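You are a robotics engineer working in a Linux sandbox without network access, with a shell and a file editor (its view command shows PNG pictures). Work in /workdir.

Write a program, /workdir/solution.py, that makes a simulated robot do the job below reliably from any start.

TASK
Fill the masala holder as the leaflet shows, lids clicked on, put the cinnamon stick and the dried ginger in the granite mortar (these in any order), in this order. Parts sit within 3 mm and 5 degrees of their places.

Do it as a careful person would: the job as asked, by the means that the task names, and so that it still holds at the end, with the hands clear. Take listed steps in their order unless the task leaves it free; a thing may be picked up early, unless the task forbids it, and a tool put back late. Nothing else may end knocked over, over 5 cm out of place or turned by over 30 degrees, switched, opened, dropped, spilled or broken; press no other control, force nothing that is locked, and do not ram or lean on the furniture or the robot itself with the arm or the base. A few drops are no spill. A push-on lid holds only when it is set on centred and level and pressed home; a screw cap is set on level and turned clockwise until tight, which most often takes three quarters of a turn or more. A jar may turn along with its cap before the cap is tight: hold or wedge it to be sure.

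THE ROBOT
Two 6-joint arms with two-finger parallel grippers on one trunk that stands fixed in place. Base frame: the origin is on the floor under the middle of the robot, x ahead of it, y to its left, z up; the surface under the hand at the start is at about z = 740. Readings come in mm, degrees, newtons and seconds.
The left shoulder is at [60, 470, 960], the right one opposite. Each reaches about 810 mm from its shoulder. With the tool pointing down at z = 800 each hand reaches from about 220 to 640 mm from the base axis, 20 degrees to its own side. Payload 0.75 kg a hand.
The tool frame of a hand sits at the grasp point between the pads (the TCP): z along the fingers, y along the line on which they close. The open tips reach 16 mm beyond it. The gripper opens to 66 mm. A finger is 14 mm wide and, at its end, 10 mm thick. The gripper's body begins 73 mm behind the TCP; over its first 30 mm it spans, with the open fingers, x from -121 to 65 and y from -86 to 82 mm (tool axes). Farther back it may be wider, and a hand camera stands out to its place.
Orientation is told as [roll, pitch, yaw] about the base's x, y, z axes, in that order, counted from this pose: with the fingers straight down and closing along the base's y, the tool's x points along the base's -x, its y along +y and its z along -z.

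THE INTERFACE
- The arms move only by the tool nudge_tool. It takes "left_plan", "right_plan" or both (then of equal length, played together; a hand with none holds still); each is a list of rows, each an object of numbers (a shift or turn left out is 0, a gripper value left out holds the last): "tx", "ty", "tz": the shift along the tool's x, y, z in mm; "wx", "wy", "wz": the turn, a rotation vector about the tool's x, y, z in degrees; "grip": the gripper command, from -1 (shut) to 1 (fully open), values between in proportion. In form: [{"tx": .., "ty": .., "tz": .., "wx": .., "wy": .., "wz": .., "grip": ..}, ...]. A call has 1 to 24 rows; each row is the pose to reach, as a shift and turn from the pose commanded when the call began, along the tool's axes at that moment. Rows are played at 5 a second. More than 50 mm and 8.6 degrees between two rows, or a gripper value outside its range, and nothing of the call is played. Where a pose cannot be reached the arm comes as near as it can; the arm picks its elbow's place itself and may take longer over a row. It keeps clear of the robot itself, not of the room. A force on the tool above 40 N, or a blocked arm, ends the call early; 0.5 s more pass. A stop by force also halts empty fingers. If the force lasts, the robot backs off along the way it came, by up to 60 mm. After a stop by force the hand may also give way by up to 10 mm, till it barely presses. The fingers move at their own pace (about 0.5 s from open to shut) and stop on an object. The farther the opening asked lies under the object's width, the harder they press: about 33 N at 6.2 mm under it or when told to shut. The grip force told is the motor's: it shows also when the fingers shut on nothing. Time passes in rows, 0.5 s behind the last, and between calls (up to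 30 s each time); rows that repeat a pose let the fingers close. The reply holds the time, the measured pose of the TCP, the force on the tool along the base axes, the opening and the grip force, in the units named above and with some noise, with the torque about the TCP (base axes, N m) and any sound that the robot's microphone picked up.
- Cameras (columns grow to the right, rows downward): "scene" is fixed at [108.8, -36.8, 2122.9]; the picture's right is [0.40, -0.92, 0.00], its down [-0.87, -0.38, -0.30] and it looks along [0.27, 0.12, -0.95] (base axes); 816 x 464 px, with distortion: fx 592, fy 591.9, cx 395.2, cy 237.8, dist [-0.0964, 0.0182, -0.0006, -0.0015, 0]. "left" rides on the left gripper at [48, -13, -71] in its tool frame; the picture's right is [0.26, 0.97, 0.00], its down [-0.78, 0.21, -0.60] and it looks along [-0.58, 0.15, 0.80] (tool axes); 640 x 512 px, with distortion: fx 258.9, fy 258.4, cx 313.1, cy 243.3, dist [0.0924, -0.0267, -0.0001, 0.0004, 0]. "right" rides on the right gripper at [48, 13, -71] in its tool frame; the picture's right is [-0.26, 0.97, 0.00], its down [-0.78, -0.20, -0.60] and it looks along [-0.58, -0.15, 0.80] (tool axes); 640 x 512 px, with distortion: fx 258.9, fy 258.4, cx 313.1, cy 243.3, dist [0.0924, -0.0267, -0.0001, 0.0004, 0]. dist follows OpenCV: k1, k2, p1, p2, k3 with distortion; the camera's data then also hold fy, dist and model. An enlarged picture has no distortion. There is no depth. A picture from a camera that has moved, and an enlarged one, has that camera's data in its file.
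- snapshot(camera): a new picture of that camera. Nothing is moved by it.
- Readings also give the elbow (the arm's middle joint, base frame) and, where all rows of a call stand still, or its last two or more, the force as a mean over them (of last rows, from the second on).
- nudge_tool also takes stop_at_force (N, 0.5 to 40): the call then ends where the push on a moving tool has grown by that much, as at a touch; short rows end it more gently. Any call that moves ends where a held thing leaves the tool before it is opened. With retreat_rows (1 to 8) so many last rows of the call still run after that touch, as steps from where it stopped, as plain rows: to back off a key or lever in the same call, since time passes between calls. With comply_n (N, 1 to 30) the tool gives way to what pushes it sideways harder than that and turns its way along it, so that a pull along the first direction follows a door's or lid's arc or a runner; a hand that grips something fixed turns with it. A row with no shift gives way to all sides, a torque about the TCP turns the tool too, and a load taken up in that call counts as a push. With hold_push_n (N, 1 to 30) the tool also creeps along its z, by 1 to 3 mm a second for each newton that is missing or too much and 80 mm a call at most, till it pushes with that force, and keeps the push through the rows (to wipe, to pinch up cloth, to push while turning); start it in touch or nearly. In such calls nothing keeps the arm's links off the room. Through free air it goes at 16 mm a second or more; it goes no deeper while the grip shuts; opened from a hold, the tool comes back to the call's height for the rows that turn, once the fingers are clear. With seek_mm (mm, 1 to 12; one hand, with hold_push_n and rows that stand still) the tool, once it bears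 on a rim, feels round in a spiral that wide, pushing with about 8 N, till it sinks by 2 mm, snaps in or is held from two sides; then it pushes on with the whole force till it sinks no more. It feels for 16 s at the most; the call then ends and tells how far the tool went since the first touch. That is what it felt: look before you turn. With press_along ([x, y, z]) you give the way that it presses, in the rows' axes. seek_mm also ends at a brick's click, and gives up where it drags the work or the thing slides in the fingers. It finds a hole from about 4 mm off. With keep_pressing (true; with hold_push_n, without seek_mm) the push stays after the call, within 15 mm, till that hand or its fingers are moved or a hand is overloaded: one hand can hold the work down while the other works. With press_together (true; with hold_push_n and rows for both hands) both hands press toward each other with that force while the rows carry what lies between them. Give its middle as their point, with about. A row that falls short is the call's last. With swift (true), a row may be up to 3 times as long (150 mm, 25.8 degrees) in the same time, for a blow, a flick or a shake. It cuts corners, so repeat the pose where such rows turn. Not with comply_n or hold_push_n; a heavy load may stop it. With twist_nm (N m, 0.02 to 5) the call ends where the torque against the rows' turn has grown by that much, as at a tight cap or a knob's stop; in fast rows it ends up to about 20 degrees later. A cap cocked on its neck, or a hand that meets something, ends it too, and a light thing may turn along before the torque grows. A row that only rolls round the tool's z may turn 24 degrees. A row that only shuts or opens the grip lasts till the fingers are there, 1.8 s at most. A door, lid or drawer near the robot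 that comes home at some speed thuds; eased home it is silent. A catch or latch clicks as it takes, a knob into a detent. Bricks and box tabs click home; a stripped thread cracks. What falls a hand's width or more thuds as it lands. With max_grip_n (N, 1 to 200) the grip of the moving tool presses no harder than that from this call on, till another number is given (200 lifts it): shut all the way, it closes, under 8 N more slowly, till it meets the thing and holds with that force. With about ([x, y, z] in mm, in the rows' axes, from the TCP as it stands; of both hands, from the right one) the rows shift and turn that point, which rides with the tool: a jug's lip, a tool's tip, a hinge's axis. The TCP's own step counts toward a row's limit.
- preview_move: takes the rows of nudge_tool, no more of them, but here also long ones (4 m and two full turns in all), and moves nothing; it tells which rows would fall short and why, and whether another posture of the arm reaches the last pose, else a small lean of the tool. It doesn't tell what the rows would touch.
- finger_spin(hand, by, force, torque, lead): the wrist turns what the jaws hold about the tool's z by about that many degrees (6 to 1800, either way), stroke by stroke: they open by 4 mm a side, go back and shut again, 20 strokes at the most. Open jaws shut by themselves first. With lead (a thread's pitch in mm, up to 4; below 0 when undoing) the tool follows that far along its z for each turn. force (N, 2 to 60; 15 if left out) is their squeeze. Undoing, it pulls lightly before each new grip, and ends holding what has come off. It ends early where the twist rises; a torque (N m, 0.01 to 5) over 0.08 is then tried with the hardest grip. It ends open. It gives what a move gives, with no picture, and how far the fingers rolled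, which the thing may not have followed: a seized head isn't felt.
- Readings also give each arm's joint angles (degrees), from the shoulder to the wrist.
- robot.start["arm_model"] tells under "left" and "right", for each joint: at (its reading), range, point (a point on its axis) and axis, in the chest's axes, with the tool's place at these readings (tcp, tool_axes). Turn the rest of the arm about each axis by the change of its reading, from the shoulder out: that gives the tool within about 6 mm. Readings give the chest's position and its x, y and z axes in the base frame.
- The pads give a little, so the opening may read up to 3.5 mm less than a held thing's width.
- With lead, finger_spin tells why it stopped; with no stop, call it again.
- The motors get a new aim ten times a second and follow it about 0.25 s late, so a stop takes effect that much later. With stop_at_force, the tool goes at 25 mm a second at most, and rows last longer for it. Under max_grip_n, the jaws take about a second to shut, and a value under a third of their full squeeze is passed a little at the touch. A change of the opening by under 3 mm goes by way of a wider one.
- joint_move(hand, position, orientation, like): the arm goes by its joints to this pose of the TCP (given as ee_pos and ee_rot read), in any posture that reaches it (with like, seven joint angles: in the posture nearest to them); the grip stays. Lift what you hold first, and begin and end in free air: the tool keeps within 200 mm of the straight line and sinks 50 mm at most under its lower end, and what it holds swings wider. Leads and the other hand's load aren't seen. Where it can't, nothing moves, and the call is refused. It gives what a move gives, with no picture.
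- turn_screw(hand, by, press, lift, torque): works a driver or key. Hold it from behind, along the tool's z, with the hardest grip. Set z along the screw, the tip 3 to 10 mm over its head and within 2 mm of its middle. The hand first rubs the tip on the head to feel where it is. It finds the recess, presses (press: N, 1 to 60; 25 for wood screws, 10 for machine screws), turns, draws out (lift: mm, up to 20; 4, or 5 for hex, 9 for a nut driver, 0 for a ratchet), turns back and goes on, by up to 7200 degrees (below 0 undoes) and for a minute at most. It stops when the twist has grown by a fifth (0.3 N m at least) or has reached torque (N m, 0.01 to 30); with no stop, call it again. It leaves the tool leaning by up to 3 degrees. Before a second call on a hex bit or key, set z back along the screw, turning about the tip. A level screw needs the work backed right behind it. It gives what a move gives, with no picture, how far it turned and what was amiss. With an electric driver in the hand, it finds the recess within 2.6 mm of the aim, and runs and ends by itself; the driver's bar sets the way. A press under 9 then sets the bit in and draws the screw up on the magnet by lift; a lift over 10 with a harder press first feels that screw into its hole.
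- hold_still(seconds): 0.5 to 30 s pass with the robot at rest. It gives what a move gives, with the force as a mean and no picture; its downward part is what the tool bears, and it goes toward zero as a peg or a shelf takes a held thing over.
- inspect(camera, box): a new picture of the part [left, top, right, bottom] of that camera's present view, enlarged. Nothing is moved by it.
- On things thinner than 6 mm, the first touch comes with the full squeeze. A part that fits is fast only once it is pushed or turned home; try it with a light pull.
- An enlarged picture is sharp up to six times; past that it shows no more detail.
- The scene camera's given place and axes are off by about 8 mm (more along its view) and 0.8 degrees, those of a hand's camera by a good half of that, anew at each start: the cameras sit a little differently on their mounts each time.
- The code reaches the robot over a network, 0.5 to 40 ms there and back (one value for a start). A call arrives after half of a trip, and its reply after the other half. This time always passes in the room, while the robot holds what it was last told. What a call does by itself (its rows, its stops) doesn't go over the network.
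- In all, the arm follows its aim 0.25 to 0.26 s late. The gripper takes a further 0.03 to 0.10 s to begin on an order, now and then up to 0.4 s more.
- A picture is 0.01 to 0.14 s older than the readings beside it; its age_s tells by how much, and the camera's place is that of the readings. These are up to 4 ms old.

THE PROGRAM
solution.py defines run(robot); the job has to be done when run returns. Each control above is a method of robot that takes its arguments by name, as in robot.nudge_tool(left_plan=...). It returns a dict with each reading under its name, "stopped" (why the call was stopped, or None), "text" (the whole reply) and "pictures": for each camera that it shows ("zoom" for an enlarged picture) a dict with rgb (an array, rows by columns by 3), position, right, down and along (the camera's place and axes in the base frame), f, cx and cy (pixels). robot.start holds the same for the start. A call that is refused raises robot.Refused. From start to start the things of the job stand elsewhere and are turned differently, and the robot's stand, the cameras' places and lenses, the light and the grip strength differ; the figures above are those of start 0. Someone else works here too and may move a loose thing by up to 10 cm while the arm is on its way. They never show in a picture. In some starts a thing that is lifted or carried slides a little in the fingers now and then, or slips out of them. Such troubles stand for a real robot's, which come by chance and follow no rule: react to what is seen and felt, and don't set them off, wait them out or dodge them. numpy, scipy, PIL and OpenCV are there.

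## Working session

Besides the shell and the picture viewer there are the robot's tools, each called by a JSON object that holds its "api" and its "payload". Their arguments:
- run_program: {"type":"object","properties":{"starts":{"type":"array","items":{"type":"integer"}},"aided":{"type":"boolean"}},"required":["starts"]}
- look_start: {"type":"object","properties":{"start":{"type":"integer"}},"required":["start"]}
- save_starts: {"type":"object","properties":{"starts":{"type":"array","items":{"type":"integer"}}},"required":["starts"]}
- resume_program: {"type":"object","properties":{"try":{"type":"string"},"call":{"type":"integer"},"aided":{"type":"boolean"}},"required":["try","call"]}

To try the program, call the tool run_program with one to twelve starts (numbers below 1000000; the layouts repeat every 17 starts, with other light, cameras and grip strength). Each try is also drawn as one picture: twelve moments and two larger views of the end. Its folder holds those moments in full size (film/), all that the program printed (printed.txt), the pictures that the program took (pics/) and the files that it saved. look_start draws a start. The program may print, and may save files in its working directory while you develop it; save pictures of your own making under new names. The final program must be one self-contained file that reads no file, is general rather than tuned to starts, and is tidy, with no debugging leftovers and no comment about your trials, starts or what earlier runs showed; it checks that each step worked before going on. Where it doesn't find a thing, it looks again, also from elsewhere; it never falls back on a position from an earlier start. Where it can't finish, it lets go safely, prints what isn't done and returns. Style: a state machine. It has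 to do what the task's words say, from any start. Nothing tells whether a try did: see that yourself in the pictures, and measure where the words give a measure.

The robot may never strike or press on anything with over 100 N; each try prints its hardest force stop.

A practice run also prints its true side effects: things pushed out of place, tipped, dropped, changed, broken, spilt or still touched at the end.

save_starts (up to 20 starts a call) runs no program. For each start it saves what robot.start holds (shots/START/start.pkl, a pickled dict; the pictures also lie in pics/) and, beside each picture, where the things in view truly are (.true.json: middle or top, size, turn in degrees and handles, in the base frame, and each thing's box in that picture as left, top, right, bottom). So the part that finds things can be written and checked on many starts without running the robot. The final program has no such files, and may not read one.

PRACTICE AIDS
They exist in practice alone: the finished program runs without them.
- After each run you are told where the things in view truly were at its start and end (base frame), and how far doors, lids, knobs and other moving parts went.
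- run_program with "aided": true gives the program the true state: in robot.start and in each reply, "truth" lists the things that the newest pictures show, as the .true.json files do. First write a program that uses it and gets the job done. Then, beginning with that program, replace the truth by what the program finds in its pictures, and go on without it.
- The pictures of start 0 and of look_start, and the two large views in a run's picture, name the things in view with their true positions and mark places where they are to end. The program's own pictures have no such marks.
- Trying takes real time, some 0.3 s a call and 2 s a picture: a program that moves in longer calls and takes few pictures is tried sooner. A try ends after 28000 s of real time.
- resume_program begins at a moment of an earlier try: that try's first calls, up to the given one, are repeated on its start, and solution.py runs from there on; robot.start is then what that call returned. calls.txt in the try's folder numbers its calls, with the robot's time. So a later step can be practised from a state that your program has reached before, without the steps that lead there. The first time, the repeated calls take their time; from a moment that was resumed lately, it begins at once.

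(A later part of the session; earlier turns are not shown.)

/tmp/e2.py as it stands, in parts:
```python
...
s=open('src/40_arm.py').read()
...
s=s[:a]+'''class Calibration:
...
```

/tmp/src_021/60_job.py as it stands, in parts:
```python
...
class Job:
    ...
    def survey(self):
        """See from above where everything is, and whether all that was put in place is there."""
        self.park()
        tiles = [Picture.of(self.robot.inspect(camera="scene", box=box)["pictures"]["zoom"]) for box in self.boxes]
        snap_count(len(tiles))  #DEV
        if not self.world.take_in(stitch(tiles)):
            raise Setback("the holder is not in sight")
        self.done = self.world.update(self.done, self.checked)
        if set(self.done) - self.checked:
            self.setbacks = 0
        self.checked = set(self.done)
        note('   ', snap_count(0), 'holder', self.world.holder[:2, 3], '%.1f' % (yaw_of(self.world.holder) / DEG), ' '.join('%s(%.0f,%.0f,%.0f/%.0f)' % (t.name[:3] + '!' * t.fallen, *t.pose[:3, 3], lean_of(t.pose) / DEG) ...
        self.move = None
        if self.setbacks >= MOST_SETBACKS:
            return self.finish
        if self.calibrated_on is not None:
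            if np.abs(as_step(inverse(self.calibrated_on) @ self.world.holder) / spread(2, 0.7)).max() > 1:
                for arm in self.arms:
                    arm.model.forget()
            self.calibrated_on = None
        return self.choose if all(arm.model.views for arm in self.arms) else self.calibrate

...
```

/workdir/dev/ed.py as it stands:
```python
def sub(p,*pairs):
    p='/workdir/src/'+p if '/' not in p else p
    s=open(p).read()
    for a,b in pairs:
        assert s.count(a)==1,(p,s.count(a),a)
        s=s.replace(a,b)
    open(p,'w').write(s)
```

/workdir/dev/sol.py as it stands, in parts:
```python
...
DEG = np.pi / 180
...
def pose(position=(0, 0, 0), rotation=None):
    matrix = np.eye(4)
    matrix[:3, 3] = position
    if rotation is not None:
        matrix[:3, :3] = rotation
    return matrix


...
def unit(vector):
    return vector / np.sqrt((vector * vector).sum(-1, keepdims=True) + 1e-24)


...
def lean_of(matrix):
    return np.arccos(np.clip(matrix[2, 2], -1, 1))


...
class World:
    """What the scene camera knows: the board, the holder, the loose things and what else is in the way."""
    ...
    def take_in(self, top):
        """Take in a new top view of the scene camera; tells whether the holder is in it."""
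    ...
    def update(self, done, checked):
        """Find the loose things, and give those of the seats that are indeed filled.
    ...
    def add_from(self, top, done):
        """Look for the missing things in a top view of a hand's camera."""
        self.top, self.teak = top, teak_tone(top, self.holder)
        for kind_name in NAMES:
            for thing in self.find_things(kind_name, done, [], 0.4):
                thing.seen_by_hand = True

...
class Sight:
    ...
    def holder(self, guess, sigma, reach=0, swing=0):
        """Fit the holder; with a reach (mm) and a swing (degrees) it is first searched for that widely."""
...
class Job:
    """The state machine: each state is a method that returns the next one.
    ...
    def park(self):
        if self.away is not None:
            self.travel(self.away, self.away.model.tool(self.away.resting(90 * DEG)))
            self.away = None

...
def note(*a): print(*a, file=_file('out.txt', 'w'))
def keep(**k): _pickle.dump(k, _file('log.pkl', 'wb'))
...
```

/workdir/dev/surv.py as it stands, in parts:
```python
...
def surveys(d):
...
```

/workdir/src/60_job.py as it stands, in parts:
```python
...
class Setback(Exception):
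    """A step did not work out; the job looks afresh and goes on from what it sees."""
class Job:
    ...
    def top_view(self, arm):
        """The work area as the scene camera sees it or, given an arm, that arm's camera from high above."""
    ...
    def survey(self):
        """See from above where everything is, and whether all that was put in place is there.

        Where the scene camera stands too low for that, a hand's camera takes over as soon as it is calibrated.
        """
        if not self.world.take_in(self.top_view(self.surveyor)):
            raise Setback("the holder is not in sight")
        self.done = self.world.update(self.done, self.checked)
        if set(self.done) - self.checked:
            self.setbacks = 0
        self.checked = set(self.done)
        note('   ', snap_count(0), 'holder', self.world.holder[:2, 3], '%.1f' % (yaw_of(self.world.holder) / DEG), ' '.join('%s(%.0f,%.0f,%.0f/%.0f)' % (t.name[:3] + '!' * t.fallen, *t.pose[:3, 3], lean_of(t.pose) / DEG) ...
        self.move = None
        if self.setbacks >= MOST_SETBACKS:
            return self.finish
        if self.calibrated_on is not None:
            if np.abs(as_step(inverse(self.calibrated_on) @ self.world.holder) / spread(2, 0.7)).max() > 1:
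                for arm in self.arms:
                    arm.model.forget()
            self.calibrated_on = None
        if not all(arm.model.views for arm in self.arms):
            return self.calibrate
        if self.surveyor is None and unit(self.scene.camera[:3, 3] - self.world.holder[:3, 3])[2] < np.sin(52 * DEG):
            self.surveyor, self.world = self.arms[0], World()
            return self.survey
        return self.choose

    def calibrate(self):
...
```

```bash
cd /workdir && cat src/00_geometry.py src/10_picture.py; cat dev/build.py; ls src dev
```

```text
"""Fill the masala holder as its leaflet shows, then put the cinnamon and the ginger in the mortar.

Lengths are in mm, angles in radians unless a name says otherwise, and poses are 4x4 matrices.
The scene camera finds the things, the hand cameras guide each grasp and each setting down, and
a state machine (class Job) takes the next step from what it sees.
"""
import collections
import contextlib
import copy
import functools
import itertools
import re
from dataclasses import dataclass, replace

import cv2
import numpy as np
from scipy import ndimage
from scipy.spatial.transform import Rotation

cv2.setNumThreads(1)

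# ---------------------------------------------------------------- geometry

DEG = np.pi / 180
UP = np.array([0.0, 0.0, 1.0])


def pose(position=(0, 0, 0), rotation=None):
    matrix = np.eye(4)
    matrix[:3, 3] = position
    if rotation is not None:
        matrix[:3, :3] = rotation
    return matrix


def turn(vector):
    return cv2.Rodrigues(np.asarray(vector, float))[0]


def rot_z(angle):
    c, s = np.cos(angle), np.sin(angle)
    return np.array([[c, -s, 0], [s, c, 0], [0, 0, 1]])


def rot_y(angle):
    c, s = np.cos(angle), np.sin(angle)
    return np.array([[c, 0, s], [0, 1, 0], [-s, 0, c]])


def flat(x, y, z, yaw=0.0):
    return pose((x, y, z), rot_z(yaw))


def inverse(matrix):
    back = matrix[:3, :3].T
    return pose(-back @ matrix[:3, 3], back)


def apply(matrix, points):
    return np.asarray(points, float) @ matrix[:3, :3].T + matrix[:3, 3]


def shifted(matrix, shift):
    moved = np.array(matrix, float)
    moved[..., :3, 3] += shift
    return moved


def step(six):
    """The pose made of a shift and a rotation vector."""
    return pose(six[:3], turn(six[3:]))


def as_step(matrix):
    return np.r_[matrix[:3, 3], Rotation.from_matrix(matrix[:3, :3]).as_rotvec()]


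def between(first, second, part):
    swing = as_step(inverse(first) @ second)[3:]
    return pose(first[:3, 3] + part * (second[:3, 3] - first[:3, 3]), first[:3, :3] @ turn(part * swing))


def unit(vector):
    return vector / np.sqrt((vector * vector).sum(-1, keepdims=True) + 1e-24)


def wrap(angle):
    return (angle + np.pi) % (2 * np.pi) - np.pi


def yaw_of(matrix):
    return np.arctan2(matrix[1, 0], matrix[0, 0])


def lean_of(matrix):
    return np.arccos(np.clip(matrix[2, 2], -1, 1))


def apart(first, second):
    """The level distance between two poses."""
    return float(np.linalg.norm(first[:2, 3] - second[:2, 3]))


def spread(shift, tilt_deg):
    """Six standard deviations from those of a shift and of a turn."""
    return np.r_[np.broadcast_to(shift, 3), np.broadcast_to(tilt_deg, 3) * DEG]


# ---------------------------------------------------------------- pictures and outline fitting

BINS = 12
ANY_WEIGHTS = np.array([0.35, 1, 1], np.float32)


class Picture:
    """A picture with its lens, its camera's pose and maps of its edges."""

    def __init__(self, rgb, focal, centre, camera, distortion=None):
        self.rgb, self.camera = rgb, camera
        self.focal, self.centre = np.asarray(focal, float), np.asarray(centre, float)
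        self.distortion = np.zeros(5) if distortion is None else np.asarray(distortion, float)
        self.maps = {}

    @classmethod
    def of(cls, data):
        left, _, right = np.linalg.svd(np.stack([data["right"], data["down"], data["along"]], 1))
        return cls(data["rgb"], (data["f"], data.get("fy") or data["f"]), (data["cx"], data["cy"]),
                   pose(data["position"], left @ right), data.get("dist"))

    def smooth(self):
        return cv2.GaussianBlur(self.rgb.astype(np.float32), (0, 0), 0.7)

    def halved(self):
        rgb = cv2.resize(self.rgb, None, fx=0.5, fy=0.5, interpolation=cv2.INTER_AREA)
        return Picture(rgb, self.focal / 2, self.centre / 2 - 0.25, self.camera, self.distortion)

    def pixels(self, points):
        """Project points that are given in the camera's frame."""
        depth = np.maximum(points[..., 2], 1e-3)
        x, y = points[..., 0] / depth, points[..., 1] / depth
        k1, k2, p1, p2, _ = self.distortion
        r2 = np.minimum(x * x + y * y, 2.8)
        gain = 1 + k1 * r2 + k2 * r2 * r2
        bent = [x * gain + 2 * p1 * x * y + p2 * (r2 + 2 * x * x), y * gain + p1 * (r2 + 2 * y * y) + 2 * p2 * x * y]
        return np.stack(bent, -1) * self.focal + self.centre

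    def project(self, points):
        return self.pixels(apply(inverse(self.camera), points))

    def ground(self, pixel, height):
        """The point at this height that an undistorted pixel shows."""
        ray = self.camera[:3, :3] @ np.r_[(np.asarray(pixel) - self.centre) / self.focal, 1]
        return self.camera[:3, 3] + ray * (height - self.camera[2, 3]) / ray[2]

    def from_plane(self, height):
        """The homography from places on a level plane to undistorted pixels."""
        lens = np.array([[self.focal[0], 0, self.centre[0]], [0, self.focal[1], self.centre[1]], [0, 0, 1]])
        return lens @ (inverse(self.camera) @ flat(0, 0, height))[:3, [0, 1, 3]]

    def inside(self, pixels, margin=4):
        return ((pixels > margin) & (pixels < np.array(self.rgb.shape[1::-1]) - 1 - margin)).all(-1)

    def sample(self, pixels):
        table = np.atleast_2d(pixels.reshape(-1, pixels.shape[-2], 2)).astype(np.float32)
        found = cv2.remap(self.smooth, table, None, cv2.INTER_LINEAR, borderMode=cv2.BORDER_REPLICATE)
        return found.reshape(*pixels.shape[:-1], 3)

    def edge_maps(self, shrink):
        """For each direction, how clearly an edge of that direction runs through each cell (0..255)."""
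        if shrink not in self.maps:
            rows, columns = self.rgb.shape[0] // shrink, self.rgb.shape[1] // shrink
            small = cv2.resize(self.smooth[:rows * shrink, :columns * shrink], (columns, rows), interpolation=cv2.INTER_AREA)
            tones = tone(small) * ANY_WEIGHTS
            dx, dy = (cv2.Sobel(tones, cv2.CV_32F, *order, scale=0.25) for order in ((1, 0), (0, 1)))
            xx, yy, xy = (cv2.transform(a * b, np.ones((1, 3))) for a, b in ((dx, dx), (dy, dy), (dx, dy)))
            total = xx + yy + 1e-9
            strength = total / (total + 0.09 ** 2)
            maps = []
            for angle in np.arange(BINS) * 2 * np.pi / BINS:
                match = ((xx - yy) * np.float32(np.cos(angle)) + xy * np.float32(2 * np.sin(angle))) / total
                maps.append((255 * strength * np.clip(3 * match - 1.8, 0, 1)).astype(np.uint8))
            self.maps[shrink] = np.stack(maps)
        return self.maps[shrink]


def tone(rgb):
    """Log brightness and two log colour ratios: a change of light moves only the first."""
    red, green, blue = np.moveaxis(np.log(np.asarray(rgb, np.float32) + 12), -1, 0)
    return np.stack([(red + green + blue) / 3, 2 * (red - green), 2 * (green - blue)], -1)


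@dataclass
class Outline:
    """Points on a thing's edges, the direction across each edge, and the change of tone along that."""
    points: np.ndarray
    along: np.ndarray
    across: np.ndarray
    change: np.ndarray

    def __add__(self, other):
        return joined([self, other])

    def __getitem__(self, chosen):
        return Outline(*(part[chosen] for part in vars(self).values()))

    def moved(self, matrix):
        back = matrix[:3, :3].T
        return Outline(apply(matrix, self.points), self.along @ back, self.across @ back, self.change)


def joined(outlines):
    return Outline(*(np.concatenate(parts) for parts in zip(*(vars(outline).values() for outline in outlines))))


ANY_CHANGE, DARKER, GREYER = (0, 0, 0), (-1, 0, 0), (0, -0.45, -0.9)


def make_outline(points, along, across, change):
    return Outline(points, *(unit(np.asarray(part, float)) + 0 * points for part in (along, across, change)))


def circle(centre, radius, change=ANY_CHANGE, spacing=3.0):
    angles = np.linspace(0, 2 * np.pi, int(2 * np.pi * radius / spacing), endpoint=False)
    out = np.stack([np.cos(angles), np.sin(angles), 0 * angles], 1)
    return make_outline(np.asarray(centre) + radius * out, np.cross(UP, out), -out, change)


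def line(first, last, across, change=ANY_CHANGE, spacing=3.0):
    first, last = np.asarray(first, float), np.asarray(last, float)
    count = max(1, round(np.linalg.norm(last - first) / spacing))
    parts = (np.arange(count)[:, None] + 0.5) / count
    return make_outline(first + parts * (last - first), last - first, across, change)


def rectangle(centre, length, width, change=ANY_CHANGE, spacing=3.0, corner=1.0):
    sides = []
    for out, half, half_side in (((1, 0, 0), length / 2, width / 2), ((0, 1, 0), width / 2, length / 2)):
        for sign in (1, -1):
            middle, side = centre + sign * half * np.array(out), np.cross(UP, out) * (half_side - corner)
            sides.append(line(middle - side, middle + side, -sign * np.array(out), change, spacing))
    return joined(sides)


def draw(picture, outline):
    """Pixels and pixel normals of an outline that is given in the camera's frame."""
    pixels = picture.pixels(outline.points)
    tangent = picture.pixels(outline.points + 0.2 * outline.along) - pixels
    normals = unit(tangent[:, ::-1] * [-1, 1])
    inward = picture.pixels(outline.points + 0.2 * outline.across) - pixels
    return pixels, normals * np.where((normals * inward).sum(1) < 0, -1, 1)[:, None]


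def direction_bins(normals):
    return np.round(np.arctan2(normals[:, 1], normals[:, 0]) / np.pi * BINS).astype(int) % BINS


def edge_scores(picture, outline, shifts, shrink):
    """How well an outline (camera frame) lies on edges after each of these shifts (0..1)."""
    maps = picture.edge_maps(shrink)
    bins = direction_bins(draw(picture, outline)[1])
    cells = np.floor((picture.pixels(outline.points + shifts[:, None]) + 0.5) / shrink).astype(int)
    cells = np.clip(cells, 0, np.array(maps.shape[:0:-1]) - 1)
    return maps[bins, cells[..., 1], cells[..., 0]].mean(1) / 255


def nearest_edges(picture, pixels, normals, change, reach):
    """The offset along each normal to the best edge within reach, and whether there is one."""
    offsets = np.arange(-reach - 2, reach + 3.0)
    path = pixels[:, None] + offsets[None, :, None] * normals[:, None]
    aside = 1.4 * normals[:, None, ::-1] * [-1, 1]
    profile = picture.sample(np.stack([path - aside, path, path + aside])).mean(0)
    tones, brightness = tone(profile), profile.mean(-1) + 12
    tones[..., 0] = brightness / brightness.mean(1, keepdims=True)
    slope = tones[:, 2:] - tones[:, :-2]
    height = np.where(change.any(1)[:, None], (slope * change[:, None]).sum(-1), np.linalg.norm(slope * ANY_WEIGHTS, axis=-1))
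    middle = height[:, 1:-1]
    contrast = np.maximum(middle, 0) * (middle >= height[:, 2:]) * (middle > height[:, :-2])
    contrast *= np.minimum(1, brightness[:, 2:-2] / 110)
    best = (contrast / (contrast + 0.15) * np.exp(-0.5 * (offsets[2:-2] / reach) ** 2)).argmax(1)
    rows = np.arange(len(best))
    before, top, after = (height[rows, best + k] for k in range(3))
    fine = np.clip(0.5 * (before - after) / (before - 2 * top + after - 1e-9), -0.5, 0.5)
    return best - reach + fine, contrast[rows, best]


@dataclass
class Fit:
    """Of an outline's visible points, count lie on an edge; support is their share, strength weighs it by contrast.

    weakest is the share among the edges of the direction that fits worst: a straight edge alone gives none.
    """
    pose: np.ndarray
    visible: int = 0
    count: int = 0
    support: float = 0.0
    strength: float = 0.0
    weakest: float = 0.0


def fit_outline(picture, outline_at, guess, frame, sigma, start=None, reaches=(6, 4, 3, 2, 2)):
    """Lay a thing's outline on the picture's edges.

    outline_at(pose) gives the visible outline in the world. The thing moves from the guess by a
    step along and about the frame's axes, which is expected to be as large as sigma.
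    """
    to_camera = inverse(picture.camera) @ frame
    from_frame = inverse(frame) @ guess
    six = np.zeros(6) if start is None else np.array(start, float)
    prior = np.diag(1 / np.asarray(sigma) ** 2)
    for index, reach in enumerate(reaches):
        if index % 3 == 0:
            local = outline_at(frame @ step(six) @ from_frame).moved(inverse(frame @ step(six)))
        seen = local.moved(to_camera @ step(six))
        visible = picture.inside(picture.pixels(seen.points)) & (seen.points[:, 2] > 15)
        if visible.sum() < 8:
            return Fit(guess)
        seen, drawn_at = seen[visible], six
        pixels, normals = draw(picture, seen)
        offsets, contrast = nearest_edges(picture, pixels, normals, seen.change, reach)
        clear = np.clip(contrast / 0.04 - 0.5, 0, 1)
        nudged = picture.pixels(seen.points + 0.01 * to_camera[:3, :3].T[:, None])
        by_shift = ((nudged - pixels) * normals).sum(-1).T / 0.01
        slopes = np.c_[by_shift, np.cross(local.points[visible] @ turn(six[3:]).T, by_shift)]
        for _ in range(4):
            miss = offsets - slopes @ (six - drawn_at)
            weights = clear / (1 + (miss / (0.4 * reach)) ** 2) ** 2
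            information = slopes.T @ (slopes * weights[:, None])
            six = six + np.linalg.solve(information + prior, slopes.T @ (weights * miss) - prior @ six)
    on_edge = clear * (np.abs(miss) < 1.2)
    shares = np.linalg.solve(normals.T @ normals + 1e-6 * np.eye(2), normals.T @ (normals * on_edge[:, None]))
    return Fit(frame @ step(six) @ from_frame, len(on_edge), int(on_edge.sum()), on_edge.mean(),
               (on_edge * contrast / (contrast + 0.15)).mean(), np.linalg.eigvals(shares).real.min())


def search_outline(picture, outline_at, guess, frame, sigma, ranges, shrink=2, tries=3):
    """Try a grid of steps (one range for each of the six), then fit from the best few of them."""
    shifts = np.array(list(itertools.product(*ranges[:3])), float)
    to_camera = inverse(picture.camera)
    from_frame = inverse(frame) @ guess
    steps, scores = [], []
    for swing in itertools.product(*ranges[3:]):
        outline = outline_at(frame @ pose(rotation=turn(swing)) @ from_frame).moved(to_camera)
        outline = outline[picture.inside(picture.pixels(outline.points))]
        if len(outline.points) >= 8:
            outline = outline[::1 + len(outline.points) // 110]
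            scores.append(edge_scores(picture, outline, shifts @ (to_camera @ frame)[:3, :3].T, shrink))
            steps.append(np.c_[shifts, np.tile(swing, (len(shifts), 1))])
    best = Fit(guess)
    if steps:
        steps = np.vstack(steps)
        scores = np.concatenate(scores) - 0.004 * ((steps / sigma) ** 2).sum(1)
        for _ in range(tries):
            start = steps[scores.argmax()]
            fit = fit_outline(picture, outline_at, guess, frame, sigma, start, (2 * shrink, shrink + 1, 3, 2, 2))
            best = max(best, fit, key=lambda each: each.strength)
            scores[np.linalg.norm((steps - start) / spread(3.5, 7), axis=1) < 1] = -1
    return best

"""build.py [extra.py] -> dev/sol.py (with dev lines); with an argument also writes solution.py; 'final' strips the dev lines"""
import glob,sys,os
src=''.join(open(f).read() for f in sorted(glob.glob('/workdir/src/*.py')))
dev=open('/workdir/dev/devtools.py').read()
tmp='/workdir/dev/sol.%d'%os.getpid()
with open(tmp,'w') as f: f.write(src+dev)
os.replace(tmp,'/workdir/dev/sol.py')
if __name__=='__main__':
    if sys.argv[1]=='final':
        out=''.join(l for l in src.splitlines(True) if not l.rstrip().endswith('#DEV'))
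    elif sys.argv[1]=='dev': out=src+dev
    else: out=src+dev+open(sys.argv[1]).read()
    compile(out,'solution.py','exec'); open('/workdir/solution.py','w').write(out); print(len(out.splitlines()),'lines')
dev:
allplans.sh
build.py
cams.py
data.py
devtools.py
devtools_free.py
e_fine.py
ed.py
exp_base.py
fingerfit.py
fingers_outline.txt
g.py
o.sh
plot.py
rs.py
sh.py
sol.py
st_insert.py
surv.py
t_cal.py
t_plan.py
t_survey.py
tops.py
tr.py
u.py
vis0.py
worlds.pkl
x_lift.py
x_resume.py

src:
00_geometry.py
10_picture.py
20_things.py
30_survey.py
40_arm.py
45_sight.py
50_plan.py
60_job.py
```

```bash
cd /workdir && cat > /tmp/e1.py <<'EOF'
from ed import sub
sub('60_job.py',
('''        """See from above where everything is, and whether all that was put in place is there.

        Where the scene camera stands too low for that, a hand's camera takes over as soon as it is calibrated.
        """
''','''        """See from above where everything is, and whether all that was put in place is there."""
'''),
('''        if self.surveyor is None and unit(self.scene.camera[:3, 3] - self.world.holder[:3, 3])[2] < np.sin(52 * DEG):
            self.surveyor, self.world = self.arms[0], World()
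            return self.survey
        return self.choose
''','''        too_low = unit(self.scene.camera[:3, 3] - self.world.holder[:3, 3])[2] < np.sin(52 * DEG)
        return self.change_surveyor if too_low and self.surveyor is None else self.choose

    def change_surveyor(self):
        """The scene camera stands too low to tell the things apart, so a hand's camera takes over the surveys."""
        world = World()
        if not world.take_in(self.top_view(self.arms[0])):
            raise Setback("the holder is not in sight")
        self.done = world.update(self.done, self.checked)
        self.world, self.surveyor = world, self.arms[0]
        return self.survey
'''))
EOF
./py /tmp/e1.py; cat dev/devtools.py; cat dev/x_resume.py; cat dev/surv.py; cat src/20_things.py
```

```text
import pickle as _pickle, time as _time, traceback as _traceback
np.set_printoptions(precision=2, suppress=True, linewidth=200)
_FILES = {}
def _file(name, mode):
    if name not in _FILES: _FILES[name] = open(name, mode, buffering=0 if 'b' in mode else 1)
    return _FILES[name]
def note(*a): print(*a, file=_file('out.txt', 'w'))
def keep(**k): _pickle.dump(k, _file('log.pkl', 'wb'))
def trace(arm, part, opening):
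    keep(what='move', hand=arm.hand, rows=len(part), command=backward(arm.hand, part[-1]), joints=arm.joints, load=arm.load, opening=opening,
         reply={k: v for k, v in arm.reply.items() if k not in ('pictures', 'truth')})
def read_log(path):
    out = []
    with open(path + '/log.pkl', 'rb') as f:
        while True:
            try: out.append(_pickle.load(f))
            except EOFError: return out
_COUNT = [0]
def snap_count(n=1):
    _COUNT[0] += n; return _COUNT[0]
SPY = False


def run(robot):
    start = robot.start
    start['pictures'] = {c: robot.snapshot(camera=c)['pictures'][c] for c in ('scene', 'left', 'right')}
    snap_count(3)
    job = Job(robot)
    job.done = [s for s in SEATS if any(w in s.title for w in DONE)]
    job.run()
DONE = []
"""top views of a run's surveys"""
import build
from sol import *
from u import *
import glob,os,json
def pic_of(f):
    j=json.load(open(f[:-4]+'.json')); j['rgb']=cv2.imread(f)[:,:,::-1].copy(); return Picture.of(j)
def surveys(d):
    files=sorted(glob.glob(d+'/pics/*zoom*.png'),key=lambda f:int(os.path.basename(f).split('_')[0]))
    groups=[]; last=-5
    for f in files:
        c=int(os.path.basename(f).split('_')[0])
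        if c!=last+1: groups.append([])
        groups[-1].append(f); last=c
    n=len(groups[0]); out=[]
    for g in groups: out+=[g[i:i+n] for i in range(0,len(g),n)]
    return out
def call_of(g): return int(os.path.basename(g[0]).split('_')[0])
def top_from(g): return stitch([pic_of(f) for f in g])
def mark(im,top,pts,col):
    for u,v in top.project(pts): cv2.circle(im,(int(u*16),int(v*16)),12,col,-1,cv2.LINE_AA,4)

# ---------------------------------------------------------------- the things

TABLE_TOP, BOARD_TOP, HOLDER_TOP = 740.0, 746.0, 766.0
BOARD_SIZE, HOLDER_SIZE = (840.0, 370.0), (340.0, 210.0)

# The holder's frame lies in the middle of its top: x runs from the cloves to the tea, y to the wells.
SPICES = ("clove", "cardamom", "pepper", "tea")
WELLS = dict(zip(SPICES, ((-120, 66), (-40, 66), (40, 66), (120, 66))))
RING_COLOURS = dict(zip(SPICES, ((178, 76, 72), (95, 148, 88), (82, 106, 168), (232, 190, 75))))
TEAK = (165, 115, 80)
MORTAR_RECESS, PESTLE_SLOT, SCOOP_SLOT = (-85, -46), (75, -22), (75, -74)
HOLLOW_DEPTH = 12.0


def in_hollow(points):
    """Whether these points, in the holder's frame, lie over a well, the recess or a slot."""
    hollows = [(centre, 23.5) for centre in WELLS.values()] + [(MORTAR_RECESS, 35.5)]
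    slots = [(PESTLE_SLOT, (50.5, 16.2)), (SCOOP_SLOT, (47.5, 14.5))]
    return np.any([np.linalg.norm(points[..., :2] - centre, axis=-1) < radius for centre, radius in hollows]
                  + [(np.abs(points[..., :2] - centre) < half).all(-1) for centre, half in slots], 0)


def holder_outline():
    outline = (circle((*MORTAR_RECESS, 0), 35.5, DARKER, 4) + rectangle((*PESTLE_SLOT, 0), 101, 32.5, DARKER, 4)
               + rectangle((*SCOOP_SLOT, 0), 95, 29, DARKER, 4))
    for spice, (x, y) in WELLS.items():
        outline += circle((x, y, 0), 28.6, tone(RING_COLOURS[spice]) - tone(TEAK), 4)
        outline += rectangle((x, y - 40, 0), 62, 14, (1, -0.5, -0.4), 4)
    return outline


HOLDER_OUTLINE = holder_outline()
HOLDER_EDGE = rectangle(np.zeros(3), *HOLDER_SIZE, (-0.5, 1, 0.2), 6, 4)
LYING = pose(rotation=rot_y(np.pi / 2))


class Lathed:
    """A shape that is round about an axis, given by (height, radius) corners from end to end.

    Marks are the corners that show as an edge even away from the silhouette, with their change of colour.
    """

    def __init__(self, corners, marks=None, edge=ANY_CHANGE, axis=np.eye(4), spacing=2.5):
        self.heights, self.radii = np.array(corners, float).T
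        self.marks, self.edge, self.axis, self.spacing = marks or {}, edge, axis, spacing
        self.facing = unit(np.stack([np.diff(self.heights), -np.diff(self.radii)], 1))
        self.to_axis = inverse(axis)
        self.rings = {index: circle((0, 0, corners[index][0]), corners[index][1], self.marks.get(index, edge), spacing)
                      for index in range(1, len(corners) - 1)}

    def contains(self, points):
        local = apply(self.to_axis, points)
        return np.hypot(local[..., 0], local[..., 1]) < np.interp(local[..., 2], self.heights, self.radii) - 0.3

    def outline(self, eye):
        eye = apply(self.to_axis, eye)
        parts = []
        for index, ring in self.rings.items():
            sight = np.c_[-ring.across @ eye - self.radii[index], np.full(len(ring.points), eye[2] - self.heights[index])]
            below, above = (sight @ self.facing[index - 1:index + 1].T > 0).T
            inward = unit(self.facing[index - 1:index + 1].sum(0))
            rim = Outline(ring.points, ring.along, ring.across * inward[0] - UP * inward[1], ring.change)
            parts.append(ring[below | above] if index in self.marks else rim[below != above])
        for index, (outward, upward) in enumerate(self.facing):
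            reach = outward * np.hypot(eye[0], eye[1])
            offset = outward * self.radii[index] - upward * (eye[2] - self.heights[index])
            if abs(offset) < reach:
                for side in (1, -1):
                    out = rot_z(np.arctan2(eye[1], eye[0]) + side * np.arccos(offset / reach))[:, 0]
                    first, last = (out * self.radii[k] + UP * self.heights[k] for k in (index, index + 1))
                    parts.append(line(first, last, -out * outward - UP * upward, self.edge, self.spacing))
        return joined(parts).moved(self.axis)


def rounded_rectangle(centre, length, width, radius, change=ANY_CHANGE):
    outline = rectangle(centre, length, width, change, 2.5, radius)
    bend = circle(centre, radius, change, 2.5)
    bend.points = bend.points - np.sign(bend.across) * [length / 2 - radius, width / 2 - radius, 0]
    return outline + bend[np.abs(bend.across[:, :2]).min(1) > 0.05]


class Scoop:
    """The scoop stands on z = 0 with its bowl toward -x."""

    handle = Lathed([(-5, 0), (-5, 7.8), (42.3, 7.8), (44.5, 5), (44.5, 0)], axis=shifted(LYING, (0, 0, 10.7)))
    hollow = rounded_rectangle(np.array([-25, 0, 18]), 34.7, 20.5, 8, DARKER)
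    rim = rounded_rectangle(np.array([-25, 0, 17]), 40, 26, 9)
    foot = rounded_rectangle(np.array([-25, 0, 4.5]), 39.5, 25.5, 9)

    def contains(self, points):
        bowl = (np.abs(points - [-25, 0, 8.5]) < [17.5, 11, 8]).all(-1)
        return bowl | self.handle.contains(points)

    def outline(self, eye):
        far = self.rim[((eye - self.rim.points) * self.rim.across).sum(1) > 0]
        near = self.foot[((eye - self.foot.points) * self.foot.across).sum(1) < 0]
        handle = self.handle.outline(eye)
        return self.hollow + far + near + handle[handle.points[:, 0] > -3]


class Topped:
    """A shape whose sides take on the colour of what is around it, so that only its top is used."""

    def __init__(self, top, corners):
        self.top, self.contains = top, Lathed(corners).contains

    def outline(self, eye):
        return self.top


def patch(centre, length, width):
    return np.stack(np.meshgrid(np.arange(-length / 2, length / 2 + 0.1), np.arange(-width / 2, width / 2 + 0.1), 0),
                    -1).reshape(-1, 3) + centre


@dataclass
class Kind:
    """What all things of one kind share. Their frame lies in the middle of the underside."""
    shape: object
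    size: tuple
    pivot: float
    face: np.ndarray
    least_support: float
    mass: float = 0.03
    close_up: object = None
    undercut: float = 0.0

    @property
    def near(self):
        """The shape as a hand's camera sees it."""
        return self.close_up or self.shape

    @property
    def round(self):
        return self.size[0] == self.size[1]

    def footprint(self, inset=0.0):
        length, width = self.size[0] - 2 * inset, self.size[1] - 2 * inset
        if self.round:
            return circle((0, 0, 0), length / 2).points
        return np.array([(-1, -1, 0), (1, -1, 0), (1, 1, 0), (-1, 1, 0)]) * (length / 2, width / 2, 0)

    def corners(self):
        return np.vstack([self.footprint(), self.footprint() + UP * self.size[2]])


def lying(corners, radius, edge=ANY_CHANGE, marks=None):
    return Lathed(corners, marks, edge, shifted(LYING, UP * radius), 2)


# A tin that lies on its side is a kind of its own, with its mouth toward +x.
RIGHTED = pose(26 * UP) @ inverse(shifted(LYING, 22 * UP))
KINDS = {
    "tin": Kind(Lathed([(1, 0), (1, 22), (38.5, 22), (52, 22), (52, 20.8), (52, 0)], {2: ANY_CHANGE, 4: DARKER}),
                (44, 44, 52), 52, patch((0, 0, 48), 22, 22), 0.4, 0.06),
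    "fallen": Kind(lying([(-25, 0), (-25, 22), (12.5, 22), (26, 22), (26, 0)], 22, marks={2: ANY_CHANGE}),
                   (52, 44, 44), 22, patch((-7, 0, 42), 26, 16), 0.5, 0.06),
    "lid": Kind(Topped(circle((0, 0, 14.7), 25.1, np.add(GREYER, (0.12, 0, 0)), 2), [(0, 0), (0, 26), (13, 26), (14.5, 0)]),
                (52, 52, 15), 14.7, patch((0, 0, 15), 26, 26), 0.6),
    "mortar": Kind(Topped(circle((0, 0, 54), 44.3, GREYER) + circle((0, 0, 54), 35, DARKER),
                          [(0, 0), (0, 34), (14, 34), (25, 42), (33, 45.5), (52, 44), (53, 0)]),
                   (91, 91, 54), 54, circle((0, 0, 54), 40).points, 0.33, 0.5,
                   Lathed([(0, 0), (0.5, 34.4), (17.2, 34.4), (17.5, 37.1), (21, 42.2), (34.4, 45.5), (52.9, 45.4),
                           (53.9, 44.4), (53.901, 34.9), (53.902, 0)], {8: DARKER}), 11),
    "pestle": Kind(lying([(-48, 0), (-47, 8), (-44, 14.5), (-15, 14.5), (32, 12), (39, 14.3), (45, 14.3), (47.3, 7),
                          (48, 0)], 14.5, GREYER), (96, 29, 29), 14.5, patch((0, 0, 27), 80, 14), 0.35, 0.15),
    "scoop": Kind(Scoop(), (90, 26, 18), 14, patch((20, 0, 17), 40, 8), 0.5),
    "cinnamon": Kind(lying([(-21, 0), (-21, 7.3), (21, 7.3), (21, 0)], 7.4), (42, 15, 15), 7.4, patch((0, 0, 14), 28, 8), 0.5),
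    "ginger": Kind(lying([(-21.5, 0), (-17, 5), (-10, 8), (9, 8.7), (15, 6.5), (20, 2.5), (20.5, 0)], 8.5),
                   (44, 18, 17), 8.5, patch((0, 0, 15), 26, 8), 0.45),
}

# Each thing's face: its three tones less those of the teak and its unevenness, with how much they vary.
LOOKS = {
    "clove": ((-0.46, -0.03, -0.40, 0.22), (0.15, 0.08, 0.10, 0.06)),
    "cardamom": ((-0.09, -0.56, 0.22, 0.24), (0.15, 0.08, 0.10, 0.06)),
    "pepper": ((-1.00, -0.39, -0.51, 0.16), (0.15, 0.08, 0.10, 0.06)),
    "tea": ((-0.69, -0.19, -0.33, 0.05), (0.15, 0.08, 0.10, 0.06)),
    "fallen clove": ((-0.3, 1.15, -0.1, 0.2), (0.3, 0.2, 0.2, 0.2)),
    "fallen cardamom": ((-0.25, -1.15, 0.7, 0.2), (0.3, 0.2, 0.2, 0.2)),
    "fallen pepper": ((-0.2, -1.15, -1.35, 0.2), (0.3, 0.2, 0.2, 0.2)),
    "fallen tea": ((0.2, -0.05, 1.6, 0.2), (0.3, 0.2, 0.25, 0.2)),
    "lid": ((0.31, -0.55, -0.50, 0.01), (0.25, 0.12, 0.12, 0.03)),
    "mortar": ((0.36, -0.58, -0.52, 0.10), (0.15, 0.08, 0.08, 0.04)),
    "pestle": ((0.15, -0.57, -0.50, 0.20), (0.15, 0.08, 0.08, 0.04)),
    "scoop": ((0.36, -0.25, 0.01, 0.06), (0.15, 0.20, 0.13, 0.05)),
    "cinnamon": ((-0.10, 0.17, 0.05, 0.05), (0.15, 0.07, 0.10, 0.04)),
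    "ginger": ((0.36, -0.36, 0.04, 0.05), (0.15, 0.15, 0.11, 0.04)),
}


def look_of(kind_name, name):
    return np.array(LOOKS["fallen " * (kind_name == "fallen") + name])


@dataclass(eq=False)
class Thing:
    name: str
    pose: np.ndarray
    fallen: bool = False
    seen_by_hand: bool = False
    measured: bool = False

    @property
    def kind_name(self):
        return "fallen" if self.fallen else "tin" if self.name in SPICES else self.name

    @property
    def title(self):
        return self.name + " tin" * (self.name in SPICES)

    @property
    def kind(self):
        return KINDS[self.kind_name]

    def pivot(self):
        return self.pose @ pose(UP * self.kind.pivot)


SIGHT_STEPS = np.array([1.5, 3, 5, 8, 12, 16, 21, 26, 32, 38, 45, 52, 60, 70, 80, 90, 102, 115, 130])


def unhidden(outline, eye, solids):
    """The part of an outline that none of the solids, each a (shape, pose), hides from the eye."""
    way = eye - outline.points
    distance = np.linalg.norm(way, axis=1)[:, None]
    lengths = np.hstack([np.minimum(SIGHT_STEPS, distance), np.maximum(distance - np.arange(30, 110, 7), 1.5)])
    rays = outline.points[:, None] + lengths[..., None] * unit(way)[:, None]
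    free = np.ones(len(way), bool)
    for shape, where in solids:
        free &= ~shape.contains(apply(inverse(where), rays)).any(1)
    return outline[free]


def outliner(shape, picture, solids=()):
    """A function that gives what this picture would show of the shape's outline at any pose."""
    eye = picture.camera[:3, 3]

    def outline_at(where):
        outline = shape.outline(apply(inverse(where), eye)).moved(where)
        return unhidden(outline, eye, [(shape, where), *solids])

    return outline_at


FINGERTIPS = np.array([0.0, 0.0, 16.0])


class Fingers:
    """The two wedge-shaped fingers in the tool's frame: their dark silhouette, and their bulk a little enlarged."""

    def __init__(self, opening):
        self.half = opening / 2

    def outline(self):
        edges = []
        for side in (1, -1):
            near, far = np.array([(8.4, (self.half + 0.2) * side, 16.2), (-1.9, self.half * side, 16.2)])
            edges += [line(near, far, (0, side, -1), DARKER, 1),
                      line(far, far + (-17, 4.5 * side, -50), (1, side, 0), DARKER, 2),
                      line(near, near + (8, 18 * side, -40), (-1, 0, -1), DARKER, 2)]
        return joined(edges)

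    def contains(self, points):
        back = 17 - points[..., 2]
        out = np.abs(points[..., 1]) - self.half
        return (back > 0) & (np.abs(points[..., 0]) < 6 + 0.33 * back) & (out > 0.3) & (out < 2 + 0.45 * back)
```

```bash
cd /workdir && cat > dev/x_look.py <<'EOF'


def run(robot):
    job = Job(robot)
    def choose():
        note('known', ' '.join('%s(%.0f,%.0f,%.0f/%.0f)' % (t.name[:3] + '!' * t.fallen, *t.pose[:3, 3], lean_of(t.pose) / DEG) for t in job.world.things))
        cv2.imwrite('top_main.png', job.world.top.rgb[:, :, ::-1])
        for arm in job.arms:
            top = job.top_view(arm)
            cv2.imwrite('top_%s.png' % arm.hand, top.rgb[:, :, ::-1])
            keep(what='top', hand=arm.hand, focal=top.focal, centre=top.centre, camera=top.camera, world={k: v for k, v in vars(job.world).items() if k in ('holder', 'board', 'posts', 'correction', 'teak')})
            world = copy.copy(job.world); world.things = []
            world.add_from(top, [])
            note(arm.hand, ' '.join('%s(%.0f,%.0f,%.0f/%.0f)' % (t.name[:3] + '!' * t.fallen, *t.pose[:3, 3], lean_of(t.pose) / DEG) for t in world.things))
        job.park()
    job.choose = choose
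    job.run()
EOF
python dev/build.py dev/x_look.py
```

```text
2394 lines
```

{"api": "run_program", "payload": {"starts": [56,205,22,26]}}

```text
start 56: the program ran to its end; ended at 220 s after 103 calls; force stops 0; side effects: none; picture: runs/026_start56/film.png
truly, at the start (base frame, mm): teak masala holder middle [497.0, 68.0, 756.0], turned -90.0 degrees; clove tin middle [572.0, 501.0, 770.0], turned 171.0 degrees; cardamom tin middle [335.0, 298.0, 772.0], turned 130.0 degrees; pepper tin middle [625.0, 296.0, 772.0], turned -132.0 degrees; tea leaf tin middle [344.0, 214.0, 772.0], turned 3.0 degrees; granite mortar middle [452.0, -177.0, 773.0], turned 90.0 degrees; granite pestle middle [570.0, -212.0, 760.0], turned -90.0 degrees; wooden scoop middle [406.0, -286.0, 755.0], turned -118.0 degrees; steel tin lid middle [721.0, 365.0, 747.0], turned -57.0 degrees; steel tin lid middle [612.0, 405.0, 753.0], turned 117.0 degrees; steel tin lid middle [507.0, 507.0, 751.0], turned -178.0 degrees; steel tin lid middle [376.0, 449.0, 753.0], turned -95.0 degrees; cinnamon stick middle [341.0, -161.0, 754.0], turned -45.0 degrees; dried ginger middle [328.0, -60.0, 754.0], turned 140.0 degrees; cream work board middle [482.0, 68.0, 745.0], turned -90.0 degrees
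truly, at the end (base frame, mm): teak masala holder middle [497.0, 68.0, 756.0], turned -90.0 degrees; clove tin middle [572.0, 501.0, 770.0], turned 171.0 degrees; cardamom tin middle [335.0, 298.0, 772.0], turned 130.0 degrees; pepper tin middle [625.0, 296.0, 772.0], turned -132.0 degrees; tea leaf tin middle [344.0, 214.0, 772.0], turned 3.0 degrees; granite mortar middle [452.0, -177.0, 773.0], turned 90.0 degrees; granite pestle middle [570.0, -212.0, 760.0], turned -90.0 degrees; wooden scoop middle [406.0, -286.0, 755.0], turned -118.0 degrees; steel tin lid middle [721.0, 365.0, 747.0], turned -57.0 degrees; steel tin lid middle [612.0, 405.0, 753.0], turned 117.0 degrees; steel tin lid middle [507.0, 507.0, 751.0], turned -178.0 degrees; steel tin lid middle [376.0, 449.0, 753.0], turned -95.0 degrees; cinnamon stick middle [341.0, -161.0, 754.0], turned -45.0 degrees; dried ginger middle [328.0, -60.0, 754.0], turned 140.0 degrees
Not done: clove tin in its well
Not done: cardamom tin in its well
Not done: pepper tin in its well
Not done: tea tin in its well
Not done: lid on the clove tin
Not done: lid on the cardamom tin
Not done: lid on the pepper tin
Not done: lid on the tea tin
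Not done: mortar in its recess
Not done: pestle in its slot
Not done: scoop in its slot
Not done: cinnamon in the mortar
Not done: ginger in the mortar

start 205: the program ran to its end; ended at 218 s after 113 calls; force stops 0; side effects: none; picture: runs/026_start205/film.png
truly, at the start (base frame, mm): teak masala holder middle [497.0, -32.0, 756.0], turned -90.0 degrees; clove tin middle [356.0, 126.0, 772.0], turned 179.0 degrees; cardamom tin middle [346.0, 354.0, 772.0], turned -101.0 degrees; pepper tin middle [449.0, 235.0, 772.0], turned -141.0 degrees; tea leaf tin middle [645.0, 370.0, 772.0], turned -52.0 degrees; granite mortar middle [458.0, -310.0, 773.0], turned -16.0 degrees; granite pestle middle [570.0, -312.0, 760.0], turned -90.0 degrees; wooden scoop middle [325.0, -292.0, 755.0], turned 118.0 degrees; steel tin lid middle [539.0, 358.0, 753.0], turned 80.0 degrees; steel tin lid middle [721.0, 291.0, 747.0], turned -3.0 degrees; steel tin lid middle [685.0, 120.0, 751.0], turned -29.0 degrees; steel tin lid middle [455.0, 375.0, 753.0], turned -97.0 degrees; cinnamon stick middle [309.0, 268.0, 754.0], turned -96.0 degrees; dried ginger middle [322.0, -185.0, 754.0], turned -2.0 degrees; cream work board middle [482.0, -32.0, 745.0], turned -90.0 degrees
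truly, at the end (base frame, mm): teak masala holder middle [497.0, -32.0, 756.0], turned -90.0 degrees; clove tin middle [356.0, 126.0, 772.0], turned 179.0 degrees; cardamom tin middle [346.0, 354.0, 772.0], turned -101.0 degrees; pepper tin middle [449.0, 235.0, 772.0], turned -141.0 degrees; tea leaf tin middle [645.0, 370.0, 772.0], turned -52.0 degrees; granite mortar middle [458.0, -310.0, 773.0], turned -16.0 degrees; granite pestle middle [570.0, -312.0, 760.0], turned -90.0 degrees; wooden scoop middle [325.0, -292.0, 755.0], turned 118.0 degrees; steel tin lid middle [539.0, 358.0, 753.0], turned 80.0 degrees; steel tin lid middle [721.0, 291.0, 747.0], turned -3.0 degrees; steel tin lid middle [685.0, 120.0, 751.0], turned -29.0 degrees; steel tin lid middle [455.0, 375.0, 753.0], turned -97.0 degrees; cinnamon stick middle [309.0, 268.0, 754.0], turned -96.0 degrees; dried ginger middle [322.0, -185.0, 754.0], turned -2.0 degrees
Not done: clove tin in its well
Not done: cardamom tin in its well
Not done: pepper tin in its well
Not done: tea tin in its well
Not done: lid on the clove tin
Not done: lid on the cardamom tin
Not done: lid on the pepper tin
Not done: lid on the tea tin
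Not done: mortar in its recess
Not done: pestle in its slot
Not done: scoop in its slot
Not done: cinnamon in the mortar
Not done: ginger in the mortar

start 22: the program ran to its end; ended at 301 s after 150 calls; force stops 0; side effects: none; picture: runs/026_start22/film.png
truly, at the start (base frame, mm): teak masala holder middle [497.0, 68.0, 756.0], turned -90.0 degrees; clove tin middle [572.0, 501.0, 770.0], turned 171.0 degrees; cardamom tin middle [335.0, 298.0, 772.0], turned 130.0 degrees; pepper tin middle [625.0, 296.0, 772.0], turned -132.0 degrees; tea leaf tin middle [344.0, 214.0, 772.0], turned 3.0 degrees; granite mortar middle [452.0, -177.0, 773.0], turned 90.0 degrees; granite pestle middle [570.0, -212.0, 760.0], turned -90.0 degrees; wooden scoop middle [406.0, -286.0, 755.0], turned -118.0 degrees; steel tin lid middle [721.0, 365.0, 747.0], turned -57.0 degrees; steel tin lid middle [612.0, 405.0, 753.0], turned 117.0 degrees; steel tin lid middle [507.0, 507.0, 751.0], turned -178.0 degrees; steel tin lid middle [376.0, 449.0, 753.0], turned -95.0 degrees; cinnamon stick middle [341.0, -161.0, 754.0], turned -45.0 degrees; dried ginger middle [328.0, -60.0, 754.0], turned 140.0 degrees; cream work board middle [482.0, 68.0, 745.0], turned -90.0 degrees
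truly, at the end (base frame, mm): teak masala holder middle [562.0, 60.0, 756.0], turned -90.0 degrees; clove tin middle [572.0, 501.0, 770.0], turned 171.0 degrees; cardamom tin middle [335.0, 298.0, 772.0], turned 130.0 degrees; pepper tin middle [625.0, 296.0, 772.0], turned -132.0 degrees; tea leaf tin middle [344.0, 214.0, 772.0], turned 3.0 degrees; granite mortar middle [452.0, -177.0, 773.0], turned 90.0 degrees; granite pestle middle [570.0, -212.0, 760.0], turned -90.0 degrees; wooden scoop middle [406.0, -286.0, 755.0], turned -118.0 degrees; steel tin lid middle [721.0, 365.0, 747.0], turned -57.0 degrees; steel tin lid middle [612.0, 405.0, 753.0], turned 117.0 degrees; steel tin lid middle [507.0, 507.0, 751.0], turned -178.0 degrees; steel tin lid middle [376.0, 449.0, 753.0], turned -95.0 degrees; cinnamon stick middle [341.0, -161.0, 754.0], turned -45.0 degrees; dried ginger middle [328.0, -60.0, 754.0], turned 140.0 degrees
Setback: the right hand's pictures of the holder do not agree
Not done: clove tin in its well
Not done: cardamom tin in its well
Not done: pepper tin in its well
Not done: tea tin in its well
Not done: lid on the clove tin
Not done: lid on the cardamom tin
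Not done: lid on the pepper tin
Not done: lid on the tea tin
Not done: mortar in its recess
Not done: pestle in its slot
Not done: scoop in its slot
Not done: cinnamon in the mortar
Not done: ginger in the mortar

start 26: the program ran to its end; ended at 196 s after 92 calls; force stops 0; side effects: none; picture: runs/026_start26/film.png
truly, at the start (base frame, mm): teak masala holder middle [447.0, 68.0, 756.0], turned -90.0 degrees; clove tin middle [267.0, 461.0, 772.0], turned -105.0 degrees; cardamom tin middle [399.0, 506.0, 769.0], turned 19.0 degrees; pepper tin middle [281.0, 232.0, 772.0], turned -30.0 degrees; tea leaf tin middle [662.0, 174.0, 766.0], turned 45.0 degrees; granite mortar middle [299.0, -250.0, 773.0], turned -66.0 degrees; granite pestle middle [520.0, -212.0, 760.0], turned -90.0 degrees; wooden scoop middle [421.0, -282.0, 755.0], turned 149.0 degrees; steel tin lid middle [537.0, 542.0, 747.0], turned 145.0 degrees; steel tin lid middle [637.0, 81.0, 751.0], turned -42.0 degrees; steel tin lid middle [560.0, 362.0, 753.0], turned 123.0 degrees; steel tin lid middle [632.0, 268.0, 751.0], turned -12.0 degrees; cinnamon stick middle [279.0, 67.0, 754.0], turned 103.0 degrees; dried ginger middle [296.0, -29.0, 754.0], turned 113.0 degrees; cream work board middle [432.0, 68.0, 745.0], turned -90.0 degrees
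truly, at the end (base frame, mm): teak masala holder middle [447.0, 68.0, 756.0], turned -90.0 degrees; clove tin middle [267.0, 461.0, 772.0], turned -105.0 degrees; cardamom tin middle [399.0, 506.0, 769.0], turned 19.0 degrees; pepper tin middle [281.0, 232.0, 772.0], turned -30.0 degrees; tea leaf tin middle [662.0, 174.0, 766.0], turned 45.0 degrees; granite mortar middle [299.0, -250.0, 773.0], turned -66.0 degrees; granite pestle middle [520.0, -212.0, 760.0], turned -90.0 degrees; wooden scoop middle [421.0, -282.0, 755.0], turned 149.0 degrees; steel tin lid middle [537.0, 542.0, 747.0], turned 145.0 degrees; steel tin lid middle [637.0, 81.0, 751.0], turned -42.0 degrees; steel tin lid middle [560.0, 362.0, 753.0], turned 123.0 degrees; steel tin lid middle [632.0, 268.0, 751.0], turned -12.0 degrees; cinnamon stick middle [279.0, 67.0, 754.0], turned 103.0 degrees; dried ginger middle [296.0, -29.0, 754.0], turned 113.0 degrees
Not done: clove tin in its well
Not done: cardamom tin in its well
Not done: pepper tin in its well
Not done: tea tin in its well
Not done: lid on the clove tin
Not done: lid on the cardamom tin
Not done: lid on the pepper tin
Not done: lid on the tea tin
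Not done: mortar in its recess
Not done: pestle in its slot
Not done: scoop in its slot
Not done: cinnamon in the mortar
Not done: ginger in the mortar
```

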